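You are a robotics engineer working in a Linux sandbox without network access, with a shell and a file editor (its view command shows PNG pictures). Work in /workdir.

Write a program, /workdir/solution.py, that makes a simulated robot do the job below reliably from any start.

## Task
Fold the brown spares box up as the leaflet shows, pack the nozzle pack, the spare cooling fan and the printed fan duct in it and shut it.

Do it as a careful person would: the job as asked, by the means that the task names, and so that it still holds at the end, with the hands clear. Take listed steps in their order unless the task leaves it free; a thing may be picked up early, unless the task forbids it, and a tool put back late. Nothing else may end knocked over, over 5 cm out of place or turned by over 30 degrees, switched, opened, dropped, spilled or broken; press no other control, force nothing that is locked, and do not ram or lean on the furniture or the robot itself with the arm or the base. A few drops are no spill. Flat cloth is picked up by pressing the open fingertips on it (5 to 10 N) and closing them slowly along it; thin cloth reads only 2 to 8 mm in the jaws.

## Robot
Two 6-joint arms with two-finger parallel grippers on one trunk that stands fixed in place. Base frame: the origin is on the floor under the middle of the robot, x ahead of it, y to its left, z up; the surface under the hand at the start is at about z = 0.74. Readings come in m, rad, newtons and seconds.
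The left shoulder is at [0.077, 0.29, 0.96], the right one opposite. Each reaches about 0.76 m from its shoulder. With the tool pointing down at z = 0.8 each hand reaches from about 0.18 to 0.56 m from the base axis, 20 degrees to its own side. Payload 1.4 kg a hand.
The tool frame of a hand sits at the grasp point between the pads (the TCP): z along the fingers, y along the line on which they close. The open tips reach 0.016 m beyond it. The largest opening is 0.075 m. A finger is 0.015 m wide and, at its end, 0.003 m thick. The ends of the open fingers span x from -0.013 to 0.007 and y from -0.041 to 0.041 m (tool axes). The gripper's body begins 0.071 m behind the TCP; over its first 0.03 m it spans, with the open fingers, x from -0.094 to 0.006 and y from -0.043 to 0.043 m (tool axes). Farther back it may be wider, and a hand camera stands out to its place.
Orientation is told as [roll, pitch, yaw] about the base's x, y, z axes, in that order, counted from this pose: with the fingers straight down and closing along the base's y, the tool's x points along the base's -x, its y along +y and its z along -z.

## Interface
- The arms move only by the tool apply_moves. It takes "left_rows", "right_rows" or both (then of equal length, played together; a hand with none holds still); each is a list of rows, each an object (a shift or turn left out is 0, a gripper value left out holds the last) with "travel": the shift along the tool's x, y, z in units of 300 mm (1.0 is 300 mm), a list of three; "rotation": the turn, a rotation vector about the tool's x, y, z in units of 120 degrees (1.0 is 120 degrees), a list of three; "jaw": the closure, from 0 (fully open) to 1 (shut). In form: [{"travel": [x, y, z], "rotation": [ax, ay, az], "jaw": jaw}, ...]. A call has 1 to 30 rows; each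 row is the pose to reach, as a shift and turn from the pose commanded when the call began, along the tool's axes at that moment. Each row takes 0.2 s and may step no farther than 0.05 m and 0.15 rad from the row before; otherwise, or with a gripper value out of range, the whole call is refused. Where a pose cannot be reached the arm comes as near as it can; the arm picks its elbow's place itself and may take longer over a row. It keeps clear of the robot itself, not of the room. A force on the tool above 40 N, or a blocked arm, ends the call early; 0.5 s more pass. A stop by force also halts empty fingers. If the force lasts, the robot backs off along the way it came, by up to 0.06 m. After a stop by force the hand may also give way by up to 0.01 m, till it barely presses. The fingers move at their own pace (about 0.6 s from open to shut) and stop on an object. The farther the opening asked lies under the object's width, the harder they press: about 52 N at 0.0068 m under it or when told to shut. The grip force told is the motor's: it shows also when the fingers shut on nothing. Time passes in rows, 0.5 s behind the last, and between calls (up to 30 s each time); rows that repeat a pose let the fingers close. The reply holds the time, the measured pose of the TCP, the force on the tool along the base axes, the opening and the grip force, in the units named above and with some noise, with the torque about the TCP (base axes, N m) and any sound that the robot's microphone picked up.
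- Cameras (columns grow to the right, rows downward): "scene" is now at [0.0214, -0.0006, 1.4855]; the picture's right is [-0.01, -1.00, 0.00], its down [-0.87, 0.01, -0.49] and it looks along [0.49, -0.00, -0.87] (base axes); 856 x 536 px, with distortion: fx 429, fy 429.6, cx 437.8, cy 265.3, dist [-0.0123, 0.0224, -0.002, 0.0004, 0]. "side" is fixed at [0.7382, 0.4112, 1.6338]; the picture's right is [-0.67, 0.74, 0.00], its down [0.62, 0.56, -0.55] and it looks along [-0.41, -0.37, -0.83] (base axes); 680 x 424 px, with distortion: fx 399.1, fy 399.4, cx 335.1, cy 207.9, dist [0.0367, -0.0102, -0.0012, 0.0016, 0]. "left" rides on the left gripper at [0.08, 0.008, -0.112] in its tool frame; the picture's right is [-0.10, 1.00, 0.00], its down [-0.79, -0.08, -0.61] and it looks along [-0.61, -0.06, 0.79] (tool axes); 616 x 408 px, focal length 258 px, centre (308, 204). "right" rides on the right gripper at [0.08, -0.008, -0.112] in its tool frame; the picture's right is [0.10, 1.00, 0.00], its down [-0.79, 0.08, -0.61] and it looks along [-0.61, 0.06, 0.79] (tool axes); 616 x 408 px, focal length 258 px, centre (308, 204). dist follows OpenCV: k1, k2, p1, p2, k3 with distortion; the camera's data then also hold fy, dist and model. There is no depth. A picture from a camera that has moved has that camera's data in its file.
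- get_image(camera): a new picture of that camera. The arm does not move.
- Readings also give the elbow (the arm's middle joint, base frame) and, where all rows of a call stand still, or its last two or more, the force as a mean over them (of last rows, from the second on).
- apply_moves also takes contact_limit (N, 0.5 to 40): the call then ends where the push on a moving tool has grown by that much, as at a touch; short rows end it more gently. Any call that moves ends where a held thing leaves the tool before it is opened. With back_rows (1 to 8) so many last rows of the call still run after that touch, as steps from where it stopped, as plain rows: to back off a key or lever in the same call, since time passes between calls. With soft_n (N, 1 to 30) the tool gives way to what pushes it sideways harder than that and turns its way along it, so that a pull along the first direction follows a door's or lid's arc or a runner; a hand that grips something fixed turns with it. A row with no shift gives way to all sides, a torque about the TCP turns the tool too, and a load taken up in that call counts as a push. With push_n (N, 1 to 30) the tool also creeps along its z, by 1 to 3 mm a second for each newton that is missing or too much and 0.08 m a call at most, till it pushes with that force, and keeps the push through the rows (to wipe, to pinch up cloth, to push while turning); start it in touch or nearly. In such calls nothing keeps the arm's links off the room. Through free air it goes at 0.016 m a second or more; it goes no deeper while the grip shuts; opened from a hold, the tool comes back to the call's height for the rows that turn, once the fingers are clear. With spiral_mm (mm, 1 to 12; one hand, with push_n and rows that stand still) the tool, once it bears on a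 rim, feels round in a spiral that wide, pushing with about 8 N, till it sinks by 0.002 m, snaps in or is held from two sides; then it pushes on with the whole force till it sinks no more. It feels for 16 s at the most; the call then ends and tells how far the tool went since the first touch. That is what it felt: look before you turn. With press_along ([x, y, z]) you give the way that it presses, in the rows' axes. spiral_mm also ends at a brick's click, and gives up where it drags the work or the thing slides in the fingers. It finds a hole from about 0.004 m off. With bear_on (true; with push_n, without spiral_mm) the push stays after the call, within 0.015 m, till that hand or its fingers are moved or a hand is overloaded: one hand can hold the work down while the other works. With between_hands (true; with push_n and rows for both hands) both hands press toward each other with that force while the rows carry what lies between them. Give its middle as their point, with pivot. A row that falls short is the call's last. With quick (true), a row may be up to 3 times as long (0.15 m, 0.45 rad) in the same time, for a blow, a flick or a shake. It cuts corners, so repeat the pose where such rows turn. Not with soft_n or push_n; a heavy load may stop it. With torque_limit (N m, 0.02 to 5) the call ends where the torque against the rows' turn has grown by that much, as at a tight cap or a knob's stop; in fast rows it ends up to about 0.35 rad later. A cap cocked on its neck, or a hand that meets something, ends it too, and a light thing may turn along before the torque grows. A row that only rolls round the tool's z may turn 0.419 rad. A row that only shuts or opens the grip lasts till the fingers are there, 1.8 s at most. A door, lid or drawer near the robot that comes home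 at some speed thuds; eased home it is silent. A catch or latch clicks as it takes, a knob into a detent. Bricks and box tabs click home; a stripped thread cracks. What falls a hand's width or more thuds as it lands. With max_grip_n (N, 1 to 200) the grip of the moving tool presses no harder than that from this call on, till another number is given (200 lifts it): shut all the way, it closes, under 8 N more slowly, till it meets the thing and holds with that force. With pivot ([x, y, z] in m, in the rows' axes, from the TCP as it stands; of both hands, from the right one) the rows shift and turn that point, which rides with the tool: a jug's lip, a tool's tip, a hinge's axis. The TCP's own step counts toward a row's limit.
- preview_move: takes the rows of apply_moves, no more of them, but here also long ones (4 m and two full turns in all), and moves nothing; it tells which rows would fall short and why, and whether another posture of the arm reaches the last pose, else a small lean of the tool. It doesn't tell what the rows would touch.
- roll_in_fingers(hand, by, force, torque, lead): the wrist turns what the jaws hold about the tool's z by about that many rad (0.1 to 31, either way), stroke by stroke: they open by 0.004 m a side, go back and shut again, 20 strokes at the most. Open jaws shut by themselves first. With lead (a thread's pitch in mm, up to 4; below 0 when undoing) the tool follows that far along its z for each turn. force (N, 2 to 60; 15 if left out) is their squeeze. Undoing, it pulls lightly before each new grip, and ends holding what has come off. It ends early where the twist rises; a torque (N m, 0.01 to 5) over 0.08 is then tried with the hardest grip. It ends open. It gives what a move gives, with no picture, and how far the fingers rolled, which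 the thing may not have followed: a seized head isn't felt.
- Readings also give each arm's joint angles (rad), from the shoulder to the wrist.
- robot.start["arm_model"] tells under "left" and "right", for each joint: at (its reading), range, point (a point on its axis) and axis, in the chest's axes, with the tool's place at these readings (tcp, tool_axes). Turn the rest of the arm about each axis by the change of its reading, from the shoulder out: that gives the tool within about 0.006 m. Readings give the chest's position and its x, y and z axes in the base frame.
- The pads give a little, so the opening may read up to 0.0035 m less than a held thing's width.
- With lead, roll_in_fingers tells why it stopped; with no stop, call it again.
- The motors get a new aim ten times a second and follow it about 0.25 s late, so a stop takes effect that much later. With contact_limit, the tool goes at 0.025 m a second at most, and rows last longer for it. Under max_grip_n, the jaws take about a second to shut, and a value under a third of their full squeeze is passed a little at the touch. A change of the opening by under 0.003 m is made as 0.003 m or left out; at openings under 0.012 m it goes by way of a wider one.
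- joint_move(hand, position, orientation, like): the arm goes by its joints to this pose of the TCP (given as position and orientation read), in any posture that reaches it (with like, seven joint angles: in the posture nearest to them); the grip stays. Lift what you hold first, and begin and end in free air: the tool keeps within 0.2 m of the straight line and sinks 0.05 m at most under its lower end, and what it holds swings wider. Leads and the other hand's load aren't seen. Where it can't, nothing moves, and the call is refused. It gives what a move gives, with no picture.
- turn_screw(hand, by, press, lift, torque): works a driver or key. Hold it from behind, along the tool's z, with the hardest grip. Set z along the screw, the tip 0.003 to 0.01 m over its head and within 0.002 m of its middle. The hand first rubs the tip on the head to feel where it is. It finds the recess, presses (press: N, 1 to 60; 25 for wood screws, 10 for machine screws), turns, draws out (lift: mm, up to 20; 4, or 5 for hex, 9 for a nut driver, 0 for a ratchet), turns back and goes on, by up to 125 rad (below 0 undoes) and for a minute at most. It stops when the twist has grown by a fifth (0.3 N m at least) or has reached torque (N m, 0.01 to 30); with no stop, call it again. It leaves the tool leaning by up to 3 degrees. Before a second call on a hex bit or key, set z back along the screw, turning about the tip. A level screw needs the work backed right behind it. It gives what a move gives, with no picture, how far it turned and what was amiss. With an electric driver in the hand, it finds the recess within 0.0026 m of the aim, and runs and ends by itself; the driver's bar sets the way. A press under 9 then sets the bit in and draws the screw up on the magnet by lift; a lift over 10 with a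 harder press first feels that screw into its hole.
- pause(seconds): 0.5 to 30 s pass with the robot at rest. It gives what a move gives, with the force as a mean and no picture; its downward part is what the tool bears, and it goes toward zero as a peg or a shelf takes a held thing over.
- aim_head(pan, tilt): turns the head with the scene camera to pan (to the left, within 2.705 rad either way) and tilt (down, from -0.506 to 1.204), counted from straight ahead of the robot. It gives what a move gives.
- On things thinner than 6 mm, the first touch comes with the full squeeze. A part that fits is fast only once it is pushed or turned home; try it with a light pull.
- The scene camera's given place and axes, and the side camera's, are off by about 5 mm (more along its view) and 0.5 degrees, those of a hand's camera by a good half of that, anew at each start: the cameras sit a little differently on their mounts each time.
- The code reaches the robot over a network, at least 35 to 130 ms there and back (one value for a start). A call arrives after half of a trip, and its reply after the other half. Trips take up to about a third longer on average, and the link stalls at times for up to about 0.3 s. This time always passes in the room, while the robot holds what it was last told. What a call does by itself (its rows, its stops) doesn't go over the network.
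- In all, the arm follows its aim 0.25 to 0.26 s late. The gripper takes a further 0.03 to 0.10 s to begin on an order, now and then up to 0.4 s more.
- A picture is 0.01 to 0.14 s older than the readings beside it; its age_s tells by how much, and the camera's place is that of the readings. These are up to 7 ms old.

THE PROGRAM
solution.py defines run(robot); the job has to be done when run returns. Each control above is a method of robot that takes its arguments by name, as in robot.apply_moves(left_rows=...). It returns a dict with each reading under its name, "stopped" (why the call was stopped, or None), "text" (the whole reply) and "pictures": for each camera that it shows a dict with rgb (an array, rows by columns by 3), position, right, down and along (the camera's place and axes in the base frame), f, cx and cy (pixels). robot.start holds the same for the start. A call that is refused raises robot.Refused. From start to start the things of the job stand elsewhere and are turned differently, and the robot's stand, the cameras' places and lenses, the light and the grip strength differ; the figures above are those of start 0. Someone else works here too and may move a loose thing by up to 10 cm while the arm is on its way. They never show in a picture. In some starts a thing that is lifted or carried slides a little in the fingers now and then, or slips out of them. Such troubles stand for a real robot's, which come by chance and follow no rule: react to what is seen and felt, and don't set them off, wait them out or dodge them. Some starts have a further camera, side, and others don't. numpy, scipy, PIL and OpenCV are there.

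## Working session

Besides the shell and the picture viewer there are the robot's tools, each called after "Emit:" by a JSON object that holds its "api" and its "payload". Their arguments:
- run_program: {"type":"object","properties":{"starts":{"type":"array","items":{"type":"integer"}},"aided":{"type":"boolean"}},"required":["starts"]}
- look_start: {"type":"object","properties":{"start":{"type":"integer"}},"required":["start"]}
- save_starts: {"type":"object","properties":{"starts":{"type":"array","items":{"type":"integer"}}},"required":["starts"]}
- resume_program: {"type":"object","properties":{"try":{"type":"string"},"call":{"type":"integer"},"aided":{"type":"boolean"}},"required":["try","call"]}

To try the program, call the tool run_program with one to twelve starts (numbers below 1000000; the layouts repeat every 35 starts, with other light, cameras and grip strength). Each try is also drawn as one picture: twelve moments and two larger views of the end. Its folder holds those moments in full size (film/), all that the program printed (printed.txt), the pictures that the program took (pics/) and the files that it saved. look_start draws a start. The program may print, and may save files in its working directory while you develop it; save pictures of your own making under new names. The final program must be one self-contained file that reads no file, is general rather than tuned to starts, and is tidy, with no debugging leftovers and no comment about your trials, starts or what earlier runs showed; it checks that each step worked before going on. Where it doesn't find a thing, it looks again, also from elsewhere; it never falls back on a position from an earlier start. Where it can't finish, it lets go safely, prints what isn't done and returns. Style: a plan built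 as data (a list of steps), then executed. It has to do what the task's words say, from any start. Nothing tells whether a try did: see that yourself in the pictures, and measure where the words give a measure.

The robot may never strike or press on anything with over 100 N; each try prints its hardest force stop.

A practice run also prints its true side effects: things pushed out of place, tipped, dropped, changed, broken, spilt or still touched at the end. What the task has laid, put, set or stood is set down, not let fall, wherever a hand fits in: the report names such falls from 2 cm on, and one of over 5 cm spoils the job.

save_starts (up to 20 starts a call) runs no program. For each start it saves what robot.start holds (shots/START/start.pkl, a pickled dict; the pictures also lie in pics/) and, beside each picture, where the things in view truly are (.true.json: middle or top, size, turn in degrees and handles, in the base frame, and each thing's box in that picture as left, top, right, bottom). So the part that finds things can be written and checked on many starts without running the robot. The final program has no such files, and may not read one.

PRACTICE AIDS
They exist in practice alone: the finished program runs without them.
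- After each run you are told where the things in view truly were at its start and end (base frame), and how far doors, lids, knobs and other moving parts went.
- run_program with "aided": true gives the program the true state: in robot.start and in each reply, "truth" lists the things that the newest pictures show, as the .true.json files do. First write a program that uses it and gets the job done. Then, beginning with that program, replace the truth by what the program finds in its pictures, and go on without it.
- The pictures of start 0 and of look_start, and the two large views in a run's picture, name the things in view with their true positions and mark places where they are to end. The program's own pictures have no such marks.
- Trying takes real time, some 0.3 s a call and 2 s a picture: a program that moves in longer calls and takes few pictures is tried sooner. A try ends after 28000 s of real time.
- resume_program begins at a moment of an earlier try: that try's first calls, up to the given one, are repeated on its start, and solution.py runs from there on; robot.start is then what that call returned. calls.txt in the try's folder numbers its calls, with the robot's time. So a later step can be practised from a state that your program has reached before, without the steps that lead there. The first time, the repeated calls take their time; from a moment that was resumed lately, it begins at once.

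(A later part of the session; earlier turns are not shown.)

View /workdir/tmp/a.png

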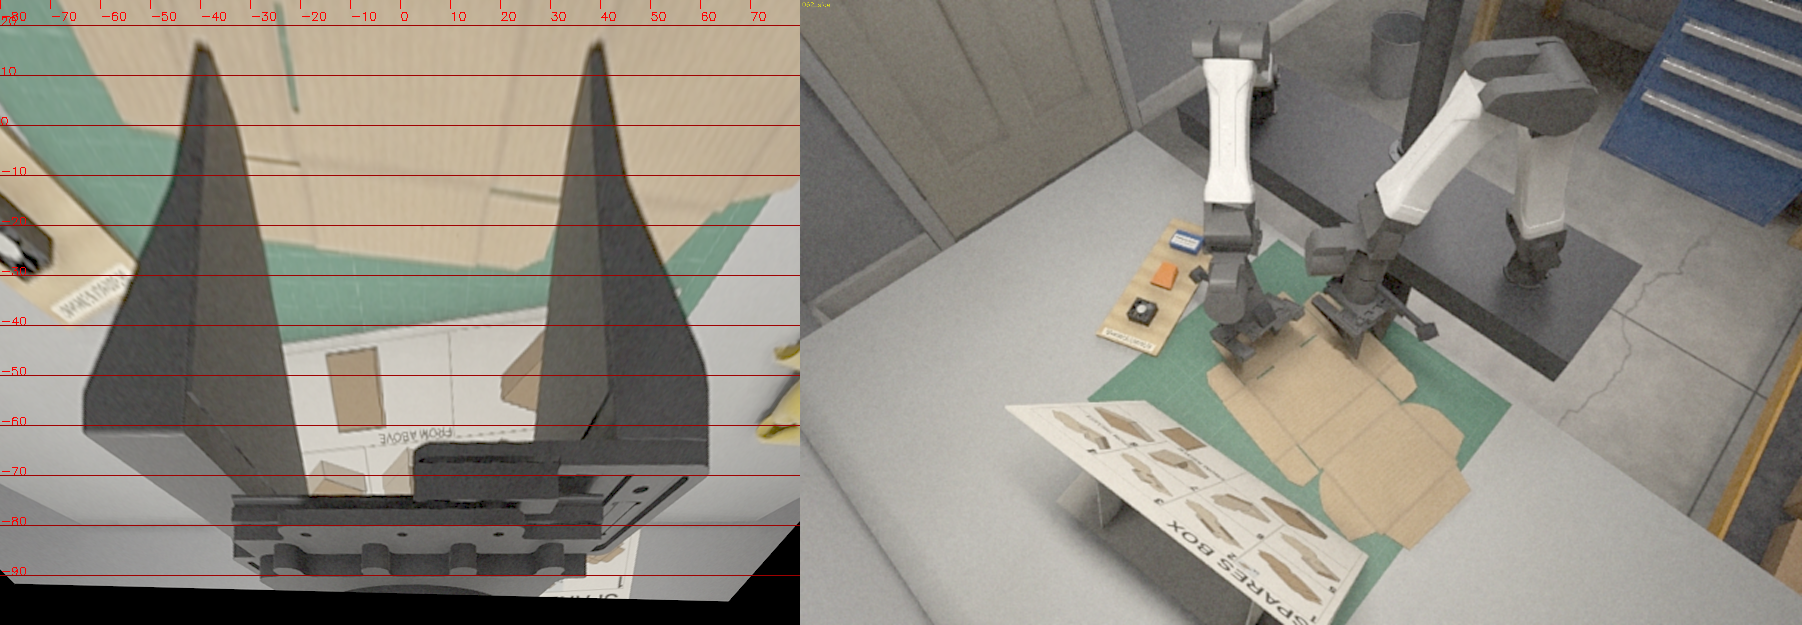

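```bash
cd /workdir && ls -la . src exp dev 2>/dev/null && cat build.sh
```

```text
.:
total 60
drwxr-xr-x 10 agent agent 4096 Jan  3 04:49 .
drwxr-xr-x 22 root  root  4096 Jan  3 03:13 ..
-rwxr-xr-x  1 agent agent  253 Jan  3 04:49 build.sh
drwxr-xr-x  3 agent agent 4096 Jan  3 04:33 dev
drwxr-xr-x  2 agent agent 4096 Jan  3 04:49 exp
-rwxr-xr-x  1 agent agent   51 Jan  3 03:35 last.sh
drwxr-xr-x  2 agent agent 4096 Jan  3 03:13 pics
drwxr-xr-x 21 agent agent 4096 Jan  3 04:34 runs
drwxr-xr-x 37 agent agent 4096 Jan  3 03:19 shots
-rw-r--r--  1 agent agent 1594 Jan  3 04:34 solution.py
drwxr-xr-x  2 agent agent 4096 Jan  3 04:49 src
drwxr-xr-x  3 agent agent 4096 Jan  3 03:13 start0
drwxr-xr-x  2 agent agent 4096 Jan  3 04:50 tmp
-rwxr-xr-x  1 agent agent  195 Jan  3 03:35 v.sh

dev:
total 44
drwxr-xr-x  3 agent agent 4096 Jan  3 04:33 .
drwxr-xr-x 10 agent agent 4096 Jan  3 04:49 ..
drwxr-xr-x  2 agent agent 4096 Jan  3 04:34 __pycache__
-rw-r--r--  1 agent agent 4287 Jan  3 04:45 box.py
-rw-r--r--  1 agent agent 1767 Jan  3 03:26 kin.py
-rw-r--r--  1 agent agent 1413 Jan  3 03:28 mont.py
-rw-r--r--  1 agent agent 7363 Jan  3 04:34 mot.py
-rw-r--r--  1 agent agent 5122 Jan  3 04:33 see.py

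exp:
total 8
drwxr-xr-x  2 agent agent 4096 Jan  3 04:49 .
drwxr-xr-x 10 agent agent 4096 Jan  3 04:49 ..

src:
total 52
drwxr-xr-x  2 agent agent 4096 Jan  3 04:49 .
drwxr-xr-x 10 agent agent 4096 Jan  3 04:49 ..
-rw-r--r--  1 agent agent 1719 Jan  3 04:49 00_head.py
-rw-r--r--  1 agent agent 5717 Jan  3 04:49 10_box.py
-rw-r--r--  1 agent agent 5733 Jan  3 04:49 20_arm.py
-rw-r--r--  1 agent agent 6666 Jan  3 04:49 30_vision.py
-rw-r--r--  1 agent agent 7370 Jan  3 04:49 40_belief.py
-rw-r--r--  1 agent agent 6717 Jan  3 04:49 50_rig.py
#!/bin/bash
# build.sh [exp file]: solution.py = src/* (+ dev harness + experiment)
cd /workdir; if [ -n "$1" ]; then cat $(ls src/*.py | grep -v 99_) exp/_dev.py "$1" > solution.py; else cat src/*.py > solution.py; fi
python3 -m py_compile solution.py
```

```bash
cd /workdir && cat src/00_head.py src/10_box.py src/20_arm.py
```

```text
"""Fold the spares box as its leaflet shows, pack the three spares in it and shut it."""
import cv2
import numpy as np
from scipy.spatial.transform import Rotation

HANDS = ("left", "right")
TABLE = 0.74
X, Y, Z = np.eye(3)


class Setback(Exception):
    """A step did not work out; the message says what is amiss."""


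# ---------------------------------------------------------------- geometry

def sin(degrees):
    return np.sin(np.radians(degrees))


def cos(degrees):
    return np.cos(np.radians(degrees))


def norm(v):
    return np.linalg.norm(v, axis=-1)


def unit(v):
    v = np.asarray(v, float)
    return v / np.maximum(norm(v), 1e-12)[..., None]


def skew(a):
    return np.array([[0, -a[2], a[1]], [a[2], 0, -a[0]], [-a[1], a[0], 0.0]])


def turn(vector):
    """Rotation matrix of a rotation vector (rad)."""
    angle = np.sqrt(np.dot(vector, vector))
    if angle < 1e-9:
        return np.eye(3)
    k = skew(np.asarray(vector) / angle)
    return np.eye(3) + np.sin(angle) * k + (1 - np.cos(angle)) * k @ k


def about(axis, degrees):
    return turn(np.asarray(axis, float) * np.radians(degrees))


def rotvec(R):
    v = np.array([R[2, 1] - R[1, 2], R[0, 2] - R[2, 0], R[1, 0] - R[0, 1]]) / 2
    s, c = np.sqrt(v @ v), (R[0, 0] + R[1, 1] + R[2, 2] - 1) / 2
    if c < -0.99:
        return Rotation.from_matrix(R).as_rotvec()
    return v * (np.arctan2(s, c) / s if s > 1e-9 else 1.0)


def squared_up(columns):
    u, _, v = np.linalg.svd(np.array(columns, float).T)
    return u @ v


def read_pose(reply, hand):
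    turned = Rotation.from_euler("xyz", reply[hand + "_orientation"]).as_matrix()
    return np.array(reply[hand + "_position"], float), turned @ np.diag([-1.0, 1.0, -1.0])


# ---------------------------------------------------------------- the box's cutting pattern
# Box frame: origin in the middle of the bottom, x along its length, y toward the lid, z up.

CARD = 0.0028


def mirrored(points):
    return [(-x, y) for x, y in reversed(points)]


def whole(half):
    return half + mirrored(half)


SIDE = [(86.5, -65.7), (135.7, -65.7), (135.7, 65.7), (86.5, 65.7)]
FRONT_EAR = [(90, -125), (124.2, -125), (134, -105.7), (134, -65.7), (90, -65.7)]
BACK_EAR = [(90, 65.7), (134, 65.7), (134, 103.3), (123.7, 122), (90, 122)]
WING = [(82, 124.5), (91, 127), (100.4, 134.6), (110.8, 147.6), (122.5, 168), (122.5, 224), (82, 239)]

# name: panel it hangs on, middle of its crease, direction away from the crease, outline (mm, lying flat)
PANELS = {
    "base": (None, (0, 0), (0, 0), whole([(86.5, -69.1), (86.5, 69.2)])),
    "sideL": ("base", (-86.5, 0), (-1, 0), mirrored(SIDE)),
    "sideR": ("base", (86.5, 0), (1, 0), SIDE),
    "fearL": ("sideL", (-112, -65.7), (0, -1), mirrored(FRONT_EAR)),
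    "fearR": ("sideR", (112, -65.7), (0, -1), FRONT_EAR),
    "bearL": ("sideL", (-112, 65.7), (0, 1), mirrored(BACK_EAR)),
    "bearR": ("sideR", (112, 65.7), (0, 1), BACK_EAR),
    "front": ("base", (0, -69.1), (0, -1), whole([(86.5, -118), (86.5, -69.1)])),
    "top": ("front", (0, -118), (0, -1), whole([(84, -124.7), (84, -118)])),
    "inner": ("top", (0, -124.7), (0, -1), whole([(81, -171.5), (84, -124.7)])),
    "back": ("base", (0, 69.2), (0, 1), whole([(86.5, 69.2), (86.5, 118.1)])),
    "lid": ("back", (0, 118.1), (0, 1), whole([(82.4, 118.1), (82.4, 246.2)])),
    "wingL": ("lid", (-82, 182), (-1, 0), mirrored(WING)),
    "wingR": ("lid", (82, 182), (1, 0), WING),
    "flap": ("lid", (0, 246.2), (0, 1), whole([(77, 246.2), (65.5, 286)])),
}
NAMES = list(PANELS)
INDEX = {name: i for i, name in enumerate(NAMES)}
PARENT = [INDEX.get(p[0], -1) for p in PANELS.values()]
PIVOT = np.array([(*p[1], 0) for p in PANELS.values()]) / 1000
AWAY = np.array([(*p[2], 0) for p in PANELS.values()], float)
AXIS = np.cross(AWAY, Z)
OUTLINE = [np.array(p[3]) / 1000 for p in PANELS.values()]


def carried():
    """carried()[i, j]: folding crease i moves panel j."""
    table = np.eye(len(NAMES), dtype=bool)
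    for j in range(1, len(NAMES)):
        table[:, j] |= table[:, PARENT[j]]
    return table


def half_planes(outline):
    along = np.roll(outline, -1, 0) - outline
    normals = unit(np.stack([along[:, 1], -along[:, 0]], 1))
    return normals, (normals * outline).sum(1)


CARRIES = carried()
BOUNDS = [half_planes(o) for o in OUTLINE]


def edge_samples(step=0.004):
    """Points along all panel edges: panel number, place, outward normal."""
    rows = []
    for i, outline in enumerate(OUTLINE):
        for a, b, normal in zip(outline, np.roll(outline, -1, 0), BOUNDS[i][0]):
            count = max(1, int(norm(b - a) / step))
            for share in (np.arange(count) + 0.5) / count:
                p = a + (b - a) * share
                on_tab = NAMES[i] == "inner" and p[1] < -0.171 and 0.032 < abs(p[0]) < 0.065
                rows.append((i, *(p + normal * 0.0025 * on_tab), 0, *normal, 0))
    rows = np.array(rows)
    return rows[:, 0].astype(int), rows[:, 1:4], rows[:, 4:7]


EDGE_PANEL, EDGE_POINT, EDGE_NORMAL = edge_samples()


class Box:
    """The box at one pose with one set of crease angles (rad)."""

    def __init__(self, p, R, angles):
        self.p, self.R, self.angles = np.array(p, float), R, np.array(angles, float)
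        turns, shifts = [R], [self.p]
        for i in range(1, len(NAMES)):
            fold = turn(AXIS[i] * angles[i])
            turns.append(turns[PARENT[i]] @ fold)
            shifts.append(turns[PARENT[i]] @ (PIVOT[i] - fold @ PIVOT[i]) + shifts[PARENT[i]])
        self.turns, self.shifts = np.array(turns), np.array(shifts)

    def __getitem__(self, name):
        return np.degrees(self.angles[INDEX[name]])

    @property
    def yaw(self):
        return np.degrees(np.arctan2(self.R[1, 0], self.R[0, 0]))

    def folded(self, **degrees):
        angles = self.angles.copy()
        for name, angle in degrees.items():
            angles[INDEX[name]] = np.radians(angle)
        return Box(self.p, self.R, angles)

    def at(self, *mm, on="base"):
        """Where a point of the flat pattern (mm) now is."""
        return self.turns[INDEX[on]] @ np.array(mm) / 1000 + self.shifts[INDEX[on]]

    def cast(self, eye, points, skip=None):
        """First panel on the rays from eye through points, and how far along (1 is at the point)."""
        nearest, panel = np.full(len(points), np.inf), np.full(len(points), -1)
        for i, (normals, limits) in enumerate(BOUNDS):
            origin, rays = (eye - self.shifts[i]) @ self.turns[i], (points - eye) @ self.turns[i]
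            share = (np.sign(origin[2]) * CARD / 2 - origin[2]) / np.where(abs(rays[:, 2]) < 1e-9, 1e-9, rays[:, 2])
            hit = (share > 0) & (share < nearest)
            hit &= ((origin[:2] + share[:, None] * rays[:, :2]) @ normals.T < limits).all(1)
            if skip is not None:
                hit &= skip != i
            nearest[hit], panel[hit] = share[hit], i
        return panel, nearest

    def distance(self, points, skip=()):
        """Distance of each point from the card."""
        least = np.full(points.shape[:-1], np.inf)
        for i, (normals, limits) in enumerate(BOUNDS):
            if NAMES[i] not in skip:
                local = (points - self.shifts[i]) @ self.turns[i]
                beside = norm(np.maximum(local[..., :2] @ normals.T - limits, 0))
                least = np.minimum(least, np.hypot(beside, np.maximum(abs(local[..., 2]) - CARD / 2, 0)))
        return least


# ---------------------------------------------------------------- arms

JOINTS = [0, 1, 3, 4, 5, 6]                       # of the seven told, the third is fixed
SERVO = np.array([80, 80, 80, 10, 10, 10.0])      # N m per rad
REACH = 0.016                                     # fingertips beyond the TCP
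OPEN = 0.075

# What is estimated of an arm, with its spread at the outset.
ERRORS = {
    "zero": np.radians([1.5, 1.5, 1.5, 2, 2, 2]),                 # joint zeros
    "foot": np.array([0.007, 0.007, 0.005, 0.01, 0.01, 0.01]),    # place of the arm's foot
    "mount": np.array([0.003, 0.003, 0.003, 0.006, 0.006, 0.006]),  # hand camera
    "flex": np.array([1e-6, 0.0007, 0.0015, 0.004, 0.006, 1e-6]),   # rad per N m between motor and link
    "play": np.array([0.002, 0.0015, 0.0015, 0.003, 0.004, 0.004]),  # the rest, valid near one posture
}
USUAL_FLEX = np.array([0.001, 0.001, 0.0012, 0.012, 0.012, 0.012])
BACKLASH = np.array([0.003, 0, 0, 0, 0.001, 0.0005])


class Arm:
    """Kinematics of one arm, as read and as it truly is."""

    def __init__(self, hand, start):
        model, chest = start["arm_model"][hand], np.array(start["chest position"], float)
        self.hand = hand
        self.rest = np.array(model["at"])[JOINTS]
        self.limits = np.array(model["range"])[JOINTS].T
        self.points = np.array(model["point"])[JOINTS] + chest
        self.axes = unit(np.array(model["axis"])[JOINTS])
        self.tcp, self.tool = np.array(model["tcp"]) + chest, squared_up(model["tool_axes"])
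        self.skews = np.array([skew(a) for a in self.axes])
        self.errors = {name: np.zeros(6) for name in ERRORS}
        p, R = read_pose(start, hand)
        camera = Camera(start["pictures"][hand])
        self.eye, self.eye_axes = R.T @ (camera.p - p), R.T @ camera.R
        self.read(start)
        self.aim_here()
        self.gap_aim = self.gap

    def read(self, reply):
        self.q = np.array(reply[self.hand + "_joint angles"])[JOINTS]
        self.told = read_pose(reply, self.hand)
        self.gap = reply[self.hand + "_finger_gap"]
        self.grip = reply[self.hand + "_grip_force"]
        self.force = np.array(reply[self.hand + "_contact_force"])

    def aim_here(self):
        self.aim, self.aim_pose = self.q.copy(), self.told

    def chain(self, q):
        """TCP, tool axes, joint points and joint axes by the model alone."""
        d = (q - self.rest)[:, None, None]
        steps = np.eye(3) + np.sin(d) * self.skews + (1 - np.cos(d)) * self.skews @ self.skews
        R, t, points, axes = np.eye(3), np.zeros(3), np.empty((6, 3)), np.empty((6, 3))
        for i in range(6):
            points[i], axes[i] = R @ self.points[i] + t, R @ self.axes[i]
            R = R @ steps[i]
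            t = points[i] - R @ self.points[i]
        return R @ self.tcp + t, R @ self.tool, points, axes

    @staticmethod
    def jacobian(point, points, axes):
        r = point - points
        sweep = axes[:, [1, 2, 0]] * r[:, [2, 0, 1]] - axes[:, [2, 0, 1]] * r[:, [1, 2, 0]]
        return np.vstack([sweep.T, axes.T])

    def weight(self, q):
        """Torque of the arm's own weight on each joint."""
        _, R, at, axes = self.chain(q)
        places = np.array([at[0], (at[1] + at[2]) / 2, (at[2] + at[3]) / 2, (at[3] + at[4]) / 2, at[5],
                           at[5] + 0.04 * R[:, 2]])
        weights = 9.81 * np.array([0, 1.47, 0.98, 0.47, 0.4, 0.6])
        borne = np.cumsum(weights[::-1])[::-1, None]
        lever = np.cumsum((places * weights[:, None])[::-1], 0)[::-1] - borne * at
        return axes[:, 1] * lever[:, 0] - axes[:, 0] * lever[:, 1]

    def load(self, q, aim):
        return self.weight(q) - SERVO * (aim - q)

    def slip(self, q, aim):
        """How far the links stand from their motors."""
        e = self.errors
        slack = BACKLASH * np.tanh((aim - q) / 0.002)
        return e["zero"] + e["play"] + (USUAL_FLEX + e["flex"]) * self.load(q, aim) - slack

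    def true_chain(self, q, aim=None):
        p, R, points, axes = self.chain(q + self.slip(q, q if aim is None else aim))
        foot, tilt = self.points[0], turn(self.errors["foot"][3:])
        shift = foot + self.errors["foot"][:3]
        return tilt @ (p - foot) + shift, tilt @ R, (points - foot) @ tilt.T + shift, axes @ tilt.T

    def pose(self):
        return self.true_chain(self.q, self.aim)[:2]

    def solve(self, p, R, q, margin=0.03):
        """Readings at which the tool truly has this pose, and what is left to go (m)."""
        foot, tilt = self.points[0], turn(self.errors["foot"][3:])
        p, R = tilt.T @ (p - foot - self.errors["foot"][:3]) + foot, tilt.T @ R
        for _ in range(2):
            slip, last = self.slip(q, q), np.inf
            for _ in range(30):
                here, axes_here, points, axes = self.chain(q + slip)
                error = np.r_[p - here, 0.2 * rotvec(R @ axes_here.T)]
                left = norm(error)
                if left < 5e-5 or abs(last - left) < 1e-5:
                    break
                J = self.jacobian(here, points, axes) * np.array([1, 1, 1, 0.2, 0.2, 0.2])[:, None]
                step = np.linalg.solve(J.T @ J + 5e-5 * np.eye(6), J.T @ error)
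                step *= min(1, 0.4 / abs(step).max())
                q, last = np.clip(q + step, self.limits[0] + margin, self.limits[1] - margin), left
            if left > 0.01:
                break
        return q, left

    def straining(self, q, point, force, torque):
        """How far beyond q to aim so that the tool exerts this force at point, and this torque."""
        _, _, points, axes = self.true_chain(q)
        return self.jacobian(point, points, axes).T @ np.r_[force, torque] * (1 / SERVO + USUAL_FLEX)
```

```bash
cd /workdir && cat src/30_vision.py src/40_belief.py src/50_rig.py
```

```text
# ---------------------------------------------------------------- pictures

class Camera:
    def __init__(self, picture):
        self.p = np.array(picture["position"], float)
        self.R = squared_up([picture["right"], picture["down"], picture["along"]])
        self.told = self.p, self.R
        self.f = np.array([picture["f"], picture.get("fy", picture["f"])])
        self.centre = np.array([picture["cx"], picture["cy"]]) - 0.5
        self.dist = np.array(picture.get("dist", np.zeros(5)), float)
        self.image = cv2.GaussianBlur(np.asarray(picture["rgb"], np.float32), (0, 0), 0.6)
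        self.size = np.array(self.image.shape[1::-1])

    def project(self, points):
        local = (points - self.p) @ self.R
        depth = np.maximum(local[..., 2], 1e-3)
        x, y = local[..., 0] / depth, local[..., 1] / depth
        k1, k2, p1, p2, k3 = self.dist
        r2 = np.minimum(x * x + y * y, 3)
        swell = 1 + k1 * r2 + k2 * r2 ** 2 + k3 * r2 ** 3
        return np.stack([x * swell + 2 * p1 * x * y + p2 * (r2 + 2 * x * x),
                         y * swell + p1 * (r2 + 2 * y * y) + 2 * p2 * x * y], -1) * self.f + self.centre

    def sees(self, points, border=4):
        uv = self.project(points)
        ahead = (points - self.p) @ self.R[:, 2] > np.maximum(0.03, 0.45 * norm(points - self.p))
        return ahead & (uv > border).all(-1) & (uv < self.size - 1 - border).all(-1)

    def rays(self, uv):
        matrix = np.array([[self.f[0], 0, self.centre[0]], [0, self.f[1], self.centre[1]], [0, 0, 1]])
        flat = cv2.undistortPoints(np.array(uv, float).reshape(-1, 1, 2), matrix, self.dist).reshape(-1, 2)
        return np.c_[flat, np.ones(len(flat))] @ self.R.T

    def colours(self, uv):
        uv = uv.astype(np.float32)
        return cv2.remap(self.image, uv[..., 0], uv[..., 1], cv2.INTER_LINEAR, borderMode=cv2.BORDER_REPLICATE)

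    def across(self, points, along, out):
        """For edge points: pixel, outward normal in the picture, and pixels outward per metre moved."""
        uv = self.project(points)
        tangent = self.project(points + along * 0.001) - uv
        normal = unit(np.stack([tangent[:, 1], -tangent[:, 0]], 1))
        scale = ((self.project(points + out * 0.001) - uv) * normal).sum(1)[:, None] * 1000
        return uv, normal * np.sign(scale), out * abs(scale)

    def profiles(self, uv, normal, reach):
        steps = np.arange(-reach, reach + 1.0)
        return steps, self.colours(uv[:, None] + normal[:, None] * steps[:, None])


def warmth(rgb):
    """About 0.26 on card, 0 on grey things and below that on the mat, in light and shade alike."""
    return (2 * rgb[..., 0] - rgb[..., 1] - rgb[..., 2]) / (rgb.sum(-1) + 20)


def best_peaks(steps, slope, score, radius, least):
    """Offset of the best peak of slope in each profile; nan where there is none."""
    peak = np.pad((slope[:, 1:-1] >= slope[:, :-2]) & (slope[:, 1:-1] > slope[:, 2:]), ((0, 0), (1, 1)))
    score = score * peak * (abs(steps) <= radius[:, None])
    k = (score * np.exp(-0.5 * (steps / radius[:, None]) ** 2)).argmax(1).clip(1, len(steps) - 2)
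    i = np.arange(len(k))
    before, top, after = slope[i, k - 1], slope[i, k], slope[i, k + 1]
    fine = np.clip(0.5 * (before - after) / np.minimum(before - 2 * top + after, -1e-6), -1, 1)
    return np.where(score[i, k] > least, steps[k] + fine, np.nan)


class Edges:
    """The box's edges that a camera should see."""

    def __init__(self, camera, box, hidden=None):
        turns, shifts = box.turns[EDGE_PANEL], box.shifts[EDGE_PANEL]
        eye = np.einsum("nij,ni->nj", turns, camera.p - shifts)
        face = np.sign(eye[:, 2]) * np.where(((eye - EDGE_POINT) * EDGE_NORMAL).sum(1) > 0, -1, 1)
        points = np.einsum("nij,nj->ni", turns, EDGE_POINT + face[:, None] * Z * CARD / 2) + shifts
        normals = np.einsum("nij,nj->ni", turns, EDGE_NORMAL)
        along = np.cross(turns[:, :, 2], normals)
        out = np.cross(unit(points - camera.p), along)
        k = np.flatnonzero(camera.sees(points) & (norm(out) > 0.3))
        if hidden is not None:
            k = k[~hidden(camera.p, points[k])]
        points, along, out, distance = points[k], along[k], unit(out[k]), norm(points[k] - camera.p)
        outward = 0.004 * normals[k] + face[k, None] * turns[k, :, 2] * CARD / 2
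        out *= np.sign((outward * out).sum(1))[:, None]
        pixel = out * (distance / camera.f[0])[:, None]
        _, near = box.cast(camera.p, points - 1.5 * pixel, EDGE_PANEL[k])
        behind, beyond = box.cast(camera.p, points + 3 * pixel)
        level = abs((box.turns[behind, :, 2] * turns[k, :, 2]).sum(1)) > 0.9
        keep = (np.minimum(near, beyond) > 1 - 0.003 / distance) & ~(level & (abs(beyond - 1) * distance < 0.012))
        self.camera, self.panel, self.on_card = camera, EDGE_PANEL[k[keep]], behind[keep] >= 0
        self.points = points[keep]
        self.uv, self.normal, self.pull = camera.across(points[keep], along[keep], out[keep])

    def strengths(self, reach):
        steps, rgb = self.camera.profiles(self.uv, self.normal, reach + 4)
        light, warm = rgb.sum(-1), warmth(rgb)
        inside, outside = (warm[:, :-6] + warm[:, 1:-5]) / 2, (warm[:, 6:] + warm[:, 5:-1]) / 2
        tint = 2 * rgb[..., 0] - rgb[..., 1] - rgb[..., 2]
        fade, shade = tint[:, 2:-4] - tint[:, 4:-2], abs(light[:, 2:-4] - light[:, 4:-2])
        finger = (light[:, 6:] < 0.45 * light[:, :-6]) & (outside > -0.05)
        card = (inside > 0.13) & (inside < 0.42)
        against_room = np.where(card & (outside < 0.09) & ~finger, fade / (light[:, :-6] + 60), 0)
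        against_card = np.where(card & (outside > 0.13), shade / (light[:, :-6] + light[:, 6:] + 60), 0)
        on_card = self.on_card[:, None]
        return steps[3:-3], np.where(on_card, shade, fade), np.where(on_card, against_card, against_room)

    def offsets(self, radius):
        """How many pixels farther out each edge is found; nan where it is not."""
        return best_peaks(*self.strengths(int(radius.max())), radius, 0.025)


FINGER_LINE = np.array([(7, 6.6, -8), (7, 2.7, 15), (6.6, 0, 15.7), (-5, 0, 16), (-14, 0, 6)]) / 1000


def finger_edges(gap):
    """Points and directions along the outline of both fingertips, in the tool frame."""
    points, along = [], []
    for side in (-1, 1):
        line = (FINGER_LINE + Y * gap / 2) * [1, side, 1]
        for j, (a, b) in enumerate(zip(line, line[1:])):
            for share in [0.5] * 4 if j == 1 else np.linspace(0.2, 0.85, 5):
                points.append(a + (b - a) * share)
                along.append(unit(b - a) * side)
    return np.array(points), np.array(along)


# ---------------------------------------------------------------- what is known of box, arms and cameras

def layout():
    sizes = [("box", 6), ("creases", len(NAMES)), ("scene", 6)]
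    sizes += [((hand, name), 6) for hand in HANDS for name in ERRORS]
    ends = np.cumsum([size for _, size in sizes])
    return {key: slice(end - size, end) for (key, size), end in zip(sizes, ends)}, ends[-1]


SLOT, STATES = layout()


class Belief:
    """A Kalman filter over the box's pose and creases and the errors of arms and cameras."""

    def __init__(self, arms):
        self.arms = arms
        self.box = Box([0.4, 0, TABLE + CARD / 2], np.eye(3), np.zeros(len(NAMES)))
        self.scene = np.zeros(6)
        self.P = np.eye(STATES) * 1e-12
        self.doubt(SLOT["scene"], [0.005, 0.005, 0.007, 0.009, 0.009, 0.009])
        for hand in HANDS:
            for name, spread in ERRORS.items():
                self.doubt(SLOT[hand, name], spread)
        self.seen_at = {hand: arms[hand].q.copy() for hand in HANDS}

    def doubt(self, slot, spread):
        """Forget these states but for the given spread."""
        self.P[slot, :] = self.P[:, slot] = 0
        self.P[slot, slot] = np.diag(np.square(spread) + 1e-12)

    def place(self, x, y, yaw, shift=0.008, twist=2.0):
        """The box lies on the table about here."""
        self.box = Box([x, y, TABLE + CARD / 2], about(Z, yaw), self.box.angles)
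        self.doubt(SLOT["box"], [shift, shift, 0.0003, 0.002, 0.002, np.radians(twist)])

    def loosen(self, shift, twist):
        """The box may have slid this far (m, degrees)."""
        self.P[SLOT["box"], SLOT["box"]] += np.diag([shift, shift, 0, 0, 0, np.radians(twist)]) ** 2

    def expect(self, spread, **degrees):
        self.box = self.box.folded(**degrees)
        for name in degrees:
            i = SLOT["creases"].start + INDEX[name]
            self.doubt(slice(i, i + 1), [np.radians(spread)])

    def spread(self, name):
        i = SLOT["creases"].start + INDEX[name]
        return np.degrees(np.sqrt(self.P[i, i]))

    def snapshot(self):
        return self.box, self.scene, {hand: dict(arm.errors) for hand, arm in self.arms.items()}

    def shift_from(self, snapshot, dx):
        box, scene, errors = snapshot
        move = dx[SLOT["box"]]
        self.box = Box(box.p + move[:3], turn(move[3:]) @ box.R, box.angles + dx[SLOT["creases"]])
        self.scene = scene + dx[SLOT["scene"]]
        for hand, arm in self.arms.items():
            arm.errors = {name: errors[hand][name] + dx[SLOT[hand, name]] for name in ERRORS}

    def fade_play(self, hand):
        """What a picture told of an arm's play holds only near that posture."""
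        arm, slot = self.arms[hand], SLOT[hand, "play"]
        kept = 0.9 * np.exp(-norm(arm.q - self.seen_at[hand]) / 0.3)
        self.P[slot, :] *= kept
        self.P[:, slot] *= kept
        self.P[slot, slot] += np.diag(ERRORS["play"] ** 2) * (1 - kept ** 2)
        arm.errors["play"] = arm.errors["play"] * kept
        self.seen_at[hand] = arm.q.copy()

    def set_camera(self, camera, name):
        """Put the camera where it truly is; return how it moves with each state."""
        J = np.zeros((6, STATES))
        if name not in HANDS:
            camera.p, camera.R = camera.told[0] + self.scene[:3], turn(self.scene[3:]) @ camera.told[1]
            J[:, SLOT["scene"]] = np.eye(6)
            return J
        arm = self.arms[name]
        p, R, points, axes = arm.true_chain(arm.q, arm.aim)
        mount = arm.errors["mount"]
        camera.p, camera.R = p + R @ (arm.eye + mount[:3]), R @ turn(mount[3:]) @ arm.eye_axes
        joints = arm.jacobian(camera.p, points, axes)
        J[:, SLOT[name, "zero"]] = J[:, SLOT[name, "play"]] = joints
        J[:, SLOT[name, "flex"]] = joints * arm.load(arm.q, arm.aim)
        J[:, SLOT[name, "mount"]] = np.kron(np.eye(2), R)
        J[:, SLOT[name, "foot"]] = np.block([[np.eye(3), -skew(camera.p - points[0])], [np.zeros((3, 3)), np.eye(3)]])
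        return J

    def box_rows(self, edges, camera_moves):
        """Pixels that each edge point moves outward per unit of each state."""
        box, pull, points = self.box, edges.pull, edges.points
        H = -np.c_[pull, np.cross(points - edges.camera.p, pull)] @ camera_moves
        H[:, SLOT["box"]] += np.c_[pull, np.cross(points - box.p, pull)]
        for i in range(1, len(NAMES)):
            pivot, axis = box.turns[i] @ PIVOT[i] + box.shifts[i], box.turns[i] @ AXIS[i]
            H[:, SLOT["creases"].start + i] = np.cross(points - pivot, pull) @ axis * CARRIES[i, edges.panel]
        return H

    def refine(self, measure, radii):
        """Fit the states to what measure(radius, P) finds, searching ever more narrowly."""
        start, dx, P = self.snapshot(), np.zeros(STATES), self.P
        prior = np.linalg.inv(self.P)
        for radius in radii:
            H, offsets, noise, searched = measure(radius, self.P)
            found = np.isfinite(offsets)
            H, offsets, noise, step = H[found], offsets[found], noise[found], np.zeros(STATES)
            for _ in range(5):
                weight = 1 / (1 + ((offsets - H @ step) / np.maximum(0.7, searched[found] / 4)) ** 2) / noise ** 2
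                P = np.linalg.inv(H.T * weight @ H + prior)
                step = P @ (H.T * weight @ offsets - prior @ dx)
            dx = dx + step
            self.shift_from(start, dx)
        self.P = (P + P.T) / 2

    def see_box(self, camera, name, hidden=None):
        """Take in a picture; return the box's edges and which of them are where they should be."""
        def measure(radius, P):
            camera_moves = self.set_camera(camera, name)
            edges = Edges(camera, self.box, hidden)
            if len(edges.uv) == 0:
                return np.zeros((0, STATES)), np.zeros(0), np.zeros(0), np.zeros(0)
            H = self.box_rows(edges, camera_moves)
            searched = np.clip(2.5 * np.sqrt((H @ P * H).sum(1)), 3, radius)
            return H, edges.offsets(searched), np.where(edges.on_card, 2.0, 1.0), searched

        self.refine(measure, (40, 28, 20, 14, 9, 6, 4, 3, 3) if name in HANDS else (12, 9, 6, 4, 3, 3))
        self.set_camera(camera, name)
        edges = Edges(camera, self.box, hidden)
        return edges, abs(edges.offsets(np.full(len(edges.uv), 3))) < 1.5 if len(edges.uv) else np.zeros(0, bool)

    def see_fingers(self, camera, hand):
        """The open fingertips show how the hand's camera sits on its mount."""
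        arm = self.arms[hand]
        tips, along = finger_edges(arm.gap)

        def measure(radius, _):
            self.set_camera(camera, hand)
            p, R = arm.pose()
            points = tips @ R.T + p
            uv, normal, pull = camera.across(points, along @ R.T, unit(np.cross(points - camera.p, along @ R.T)))
            steps, rgb = camera.profiles(uv, normal, radius + 2)
            light, searched = rgb.sum(-1), np.full(len(uv), radius)
            slope = light[:, 2:] - light[:, :-2]
            H = np.zeros((len(uv), STATES))
            H[:, SLOT[hand, "mount"]] = -np.c_[pull @ R, np.cross(points - camera.p, pull) @ R]
            offsets = best_peaks(steps[1:-1], slope, slope / (light[:, :-2] + 60), searched, 0.2)
            return H, offsets, np.full(len(uv), 0.8), searched

        self.refine(measure, (14, 9, 5, 3, 3))


# ---------------------------------------------------------------- moving

class Pose:
    """A pose of the tool, told by a point of it: where the fingertips are, or one of them."""

    def __init__(self, tip, R, gap=OPEN, finger=0, force=(0, 0, 0), torque=(0, 0, 0), point=None):
        self.R, self.gap, self.tip = R, gap, np.array(tip, float)
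        self.point = np.array((0.001, finger * gap / 2, REACH) if point is None else point, float)
        self.force, self.torque = np.array(force, float), np.array(torque, float)

    @property
    def p(self):
        return self.tip - self.R @ self.point

    def changed(self, shift=(0, 0, 0), **changes):
        other = Pose(self.tip + shift, self.R, self.gap, 0, self.force, self.torque, self.point)
        vars(other).update({key: np.array(value, float) for key, value in changes.items()})
        return other

    def toward(self, other, share):
        def blend(a, b):
            return a + (b - a) * share
        return Pose(blend(self.tip, other.tip), self.R @ turn(rotvec(self.R.T @ other.R) * share),
                    blend(self.gap, other.gap), 0, blend(self.force, other.force),
                    blend(self.torque, other.torque), blend(self.point, other.point))


def tool_axes(fingers, camera=None, closing=None):
    """Tool axes from the fingers' direction and roughly where the camera sits or the jaws close."""
    z = unit(fingers)
    y = unit(np.cross(z, camera)) if closing is None else unit(closing - z * (z @ closing))
    return np.column_stack([np.cross(y, z), y, z])


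class Rig:
    """The robot, moved by joint paths and by true poses."""

    def __init__(self, robot):
        self.robot = robot
        self.arms = {hand: Arm(hand, robot.start) for hand in HANDS}
        self.belief = Belief(self.arms)
        self.goal = {hand: self.here(hand) for hand in HANDS}

    @property
    def box(self):
        return self.belief.box

    def here(self, hand, point=(0.001, 0, REACH)):
        arm = self.arms[hand]
        p, R = arm.pose()
        return Pose(p + R @ point, R, arm.gap_aim, point=point)

    def take(self, reply):
        for arm in self.arms.values():
            arm.read(reply)
        return reply

    def play(self, paths, **options):
        """Run through joint paths {hand: [(readings, gap), ...]}, a row for each entry."""
        count = max(len(path) for path in paths.values())
        paths = {hand: path + path[-1:] * (count - len(path)) for hand, path in paths.items()}
        for first in range(0, count, 30):
            rows = {}
            for hand, path in paths.items():
                arm, part = self.arms[hand], path[first:first + 30]
                origin, axes = arm.aim_pose
                poses = [arm.chain(q)[:2] for q, _ in part]
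                rows[hand + "_rows"] = [{"travel": (axes.T @ (p - origin) / 0.3).tolist(),
                                         "rotation": (rotvec(axes.T @ R) / np.radians(120)).tolist(),
                                         "jaw": float(np.clip(1 - gap / OPEN, 0, 1))}
                                        for (p, R), (_, gap) in zip(poses, part)]
                arm.aim, arm.aim_pose, arm.gap_aim = part[-1][0], poses[-1], part[-1][1]
            reply = self.take(self.robot.apply_moves(**rows, **options))
            if reply["stopped"] or "short by" in reply["text"]:
                for hand in paths:
                    self.arms[hand].aim_here()
                    self.goal[hand] = self.here(hand)
                raise Setback("a move ended early: " + (reply["stopped"] or "out of reach"))

    def paced(self, hand, path):
        """The path with rows put in wherever a step would be too long."""
        arm, out = self.arms[hand], []
        last, last_pose = arm.aim, arm.aim_pose
        for q, gap in path:
            p, R = arm.chain(q)[:2]
            count = int(max(norm(p - last_pose[0]) / 0.04, norm(rotvec(last_pose[1].T @ R)) / 0.12,
                            abs(q - last).max() / 0.14)) + 1
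            out += [(last + (q - last) * k / count, gap) for k in range(1, count + 1)]
            last, last_pose = q, (p, R)
        return out

    def joint_path(self, hand, poses):
        arm, path = self.arms[hand], []
        q = arm.q
        for pose in poses:
            q, short = arm.solve(pose.p, pose.R, q)
            if short > 0.004:
                raise Setback(f"the {hand} arm does not reach")
            aim = q + arm.straining(q, pose.tip, pose.force, pose.torque)
            path.append((np.clip(aim, arm.limits[0] + 0.01, arm.limits[1] - 0.01), pose.gap))
        return path

    def follow(self, step=0.008, **routes):
        """Take each hand through its poses in straight lines, by about step (m) a row."""
        routes = {hand: [self.goal[hand]] + (r if isinstance(r, list) else [r]) for hand, r in routes.items()}
        legs = max(len(r) for r in routes.values())
        routes = {hand: r + r[-1:] * (legs - len(r)) for hand, r in routes.items()}
        dense = {hand: [] for hand in routes}
        for k in range(legs - 1):
            count = int(max(max(norm(a.p - b.p), 0.06 * norm(rotvec(a.R.T @ b.R)), abs(a.gap - b.gap) / 2,
                                norm(a.force - b.force) * step / 4) / step
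                            for a, b in (r[k:k + 2] for r in routes.values()))) + 1
            for hand, r in routes.items():
                dense[hand] += [r[k].toward(r[k + 1], (j + 1) / count) for j in range(count)]
        paths = {hand: self.paced(hand, self.joint_path(hand, poses)) for hand, poses in dense.items()}
        self.goal.update({hand: r[-1] for hand, r in routes.items()})
        self.play(paths)

    def swing(self, hand, postures, gap):
        """Go by the joints through these postures."""
        path, last = [], self.arms[hand].aim
        for q in postures:
            count = int(abs(q - last).max() / 0.1) + 1
            path += [(last + (q - last) * k / count, gap) for k in range(1, count + 1)]
            last = q
        self.play({hand: self.paced(hand, path)})
        self.goal[hand] = self.here(hand)

    def picture(self, name):
        camera = Camera(self.robot.get_image(camera=name)["pictures"][name])
        if name in HANDS:
            arm = self.arms[name]
            R = camera.R @ arm.eye_axes.T
            p, _, points, axes = arm.chain(arm.q)
            crept = np.r_[camera.p - R @ arm.eye - arm.told[0], rotvec(R @ arm.told[1].T)]
            arm.q = arm.q + np.linalg.lstsq(arm.jacobian(p, points, axes), crept, rcond=0.02)[0]
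            arm.told = camera.p - R @ arm.eye, R
            self.belief.fade_play(name)
        self.belief.set_camera(camera, name)
        return camera
```

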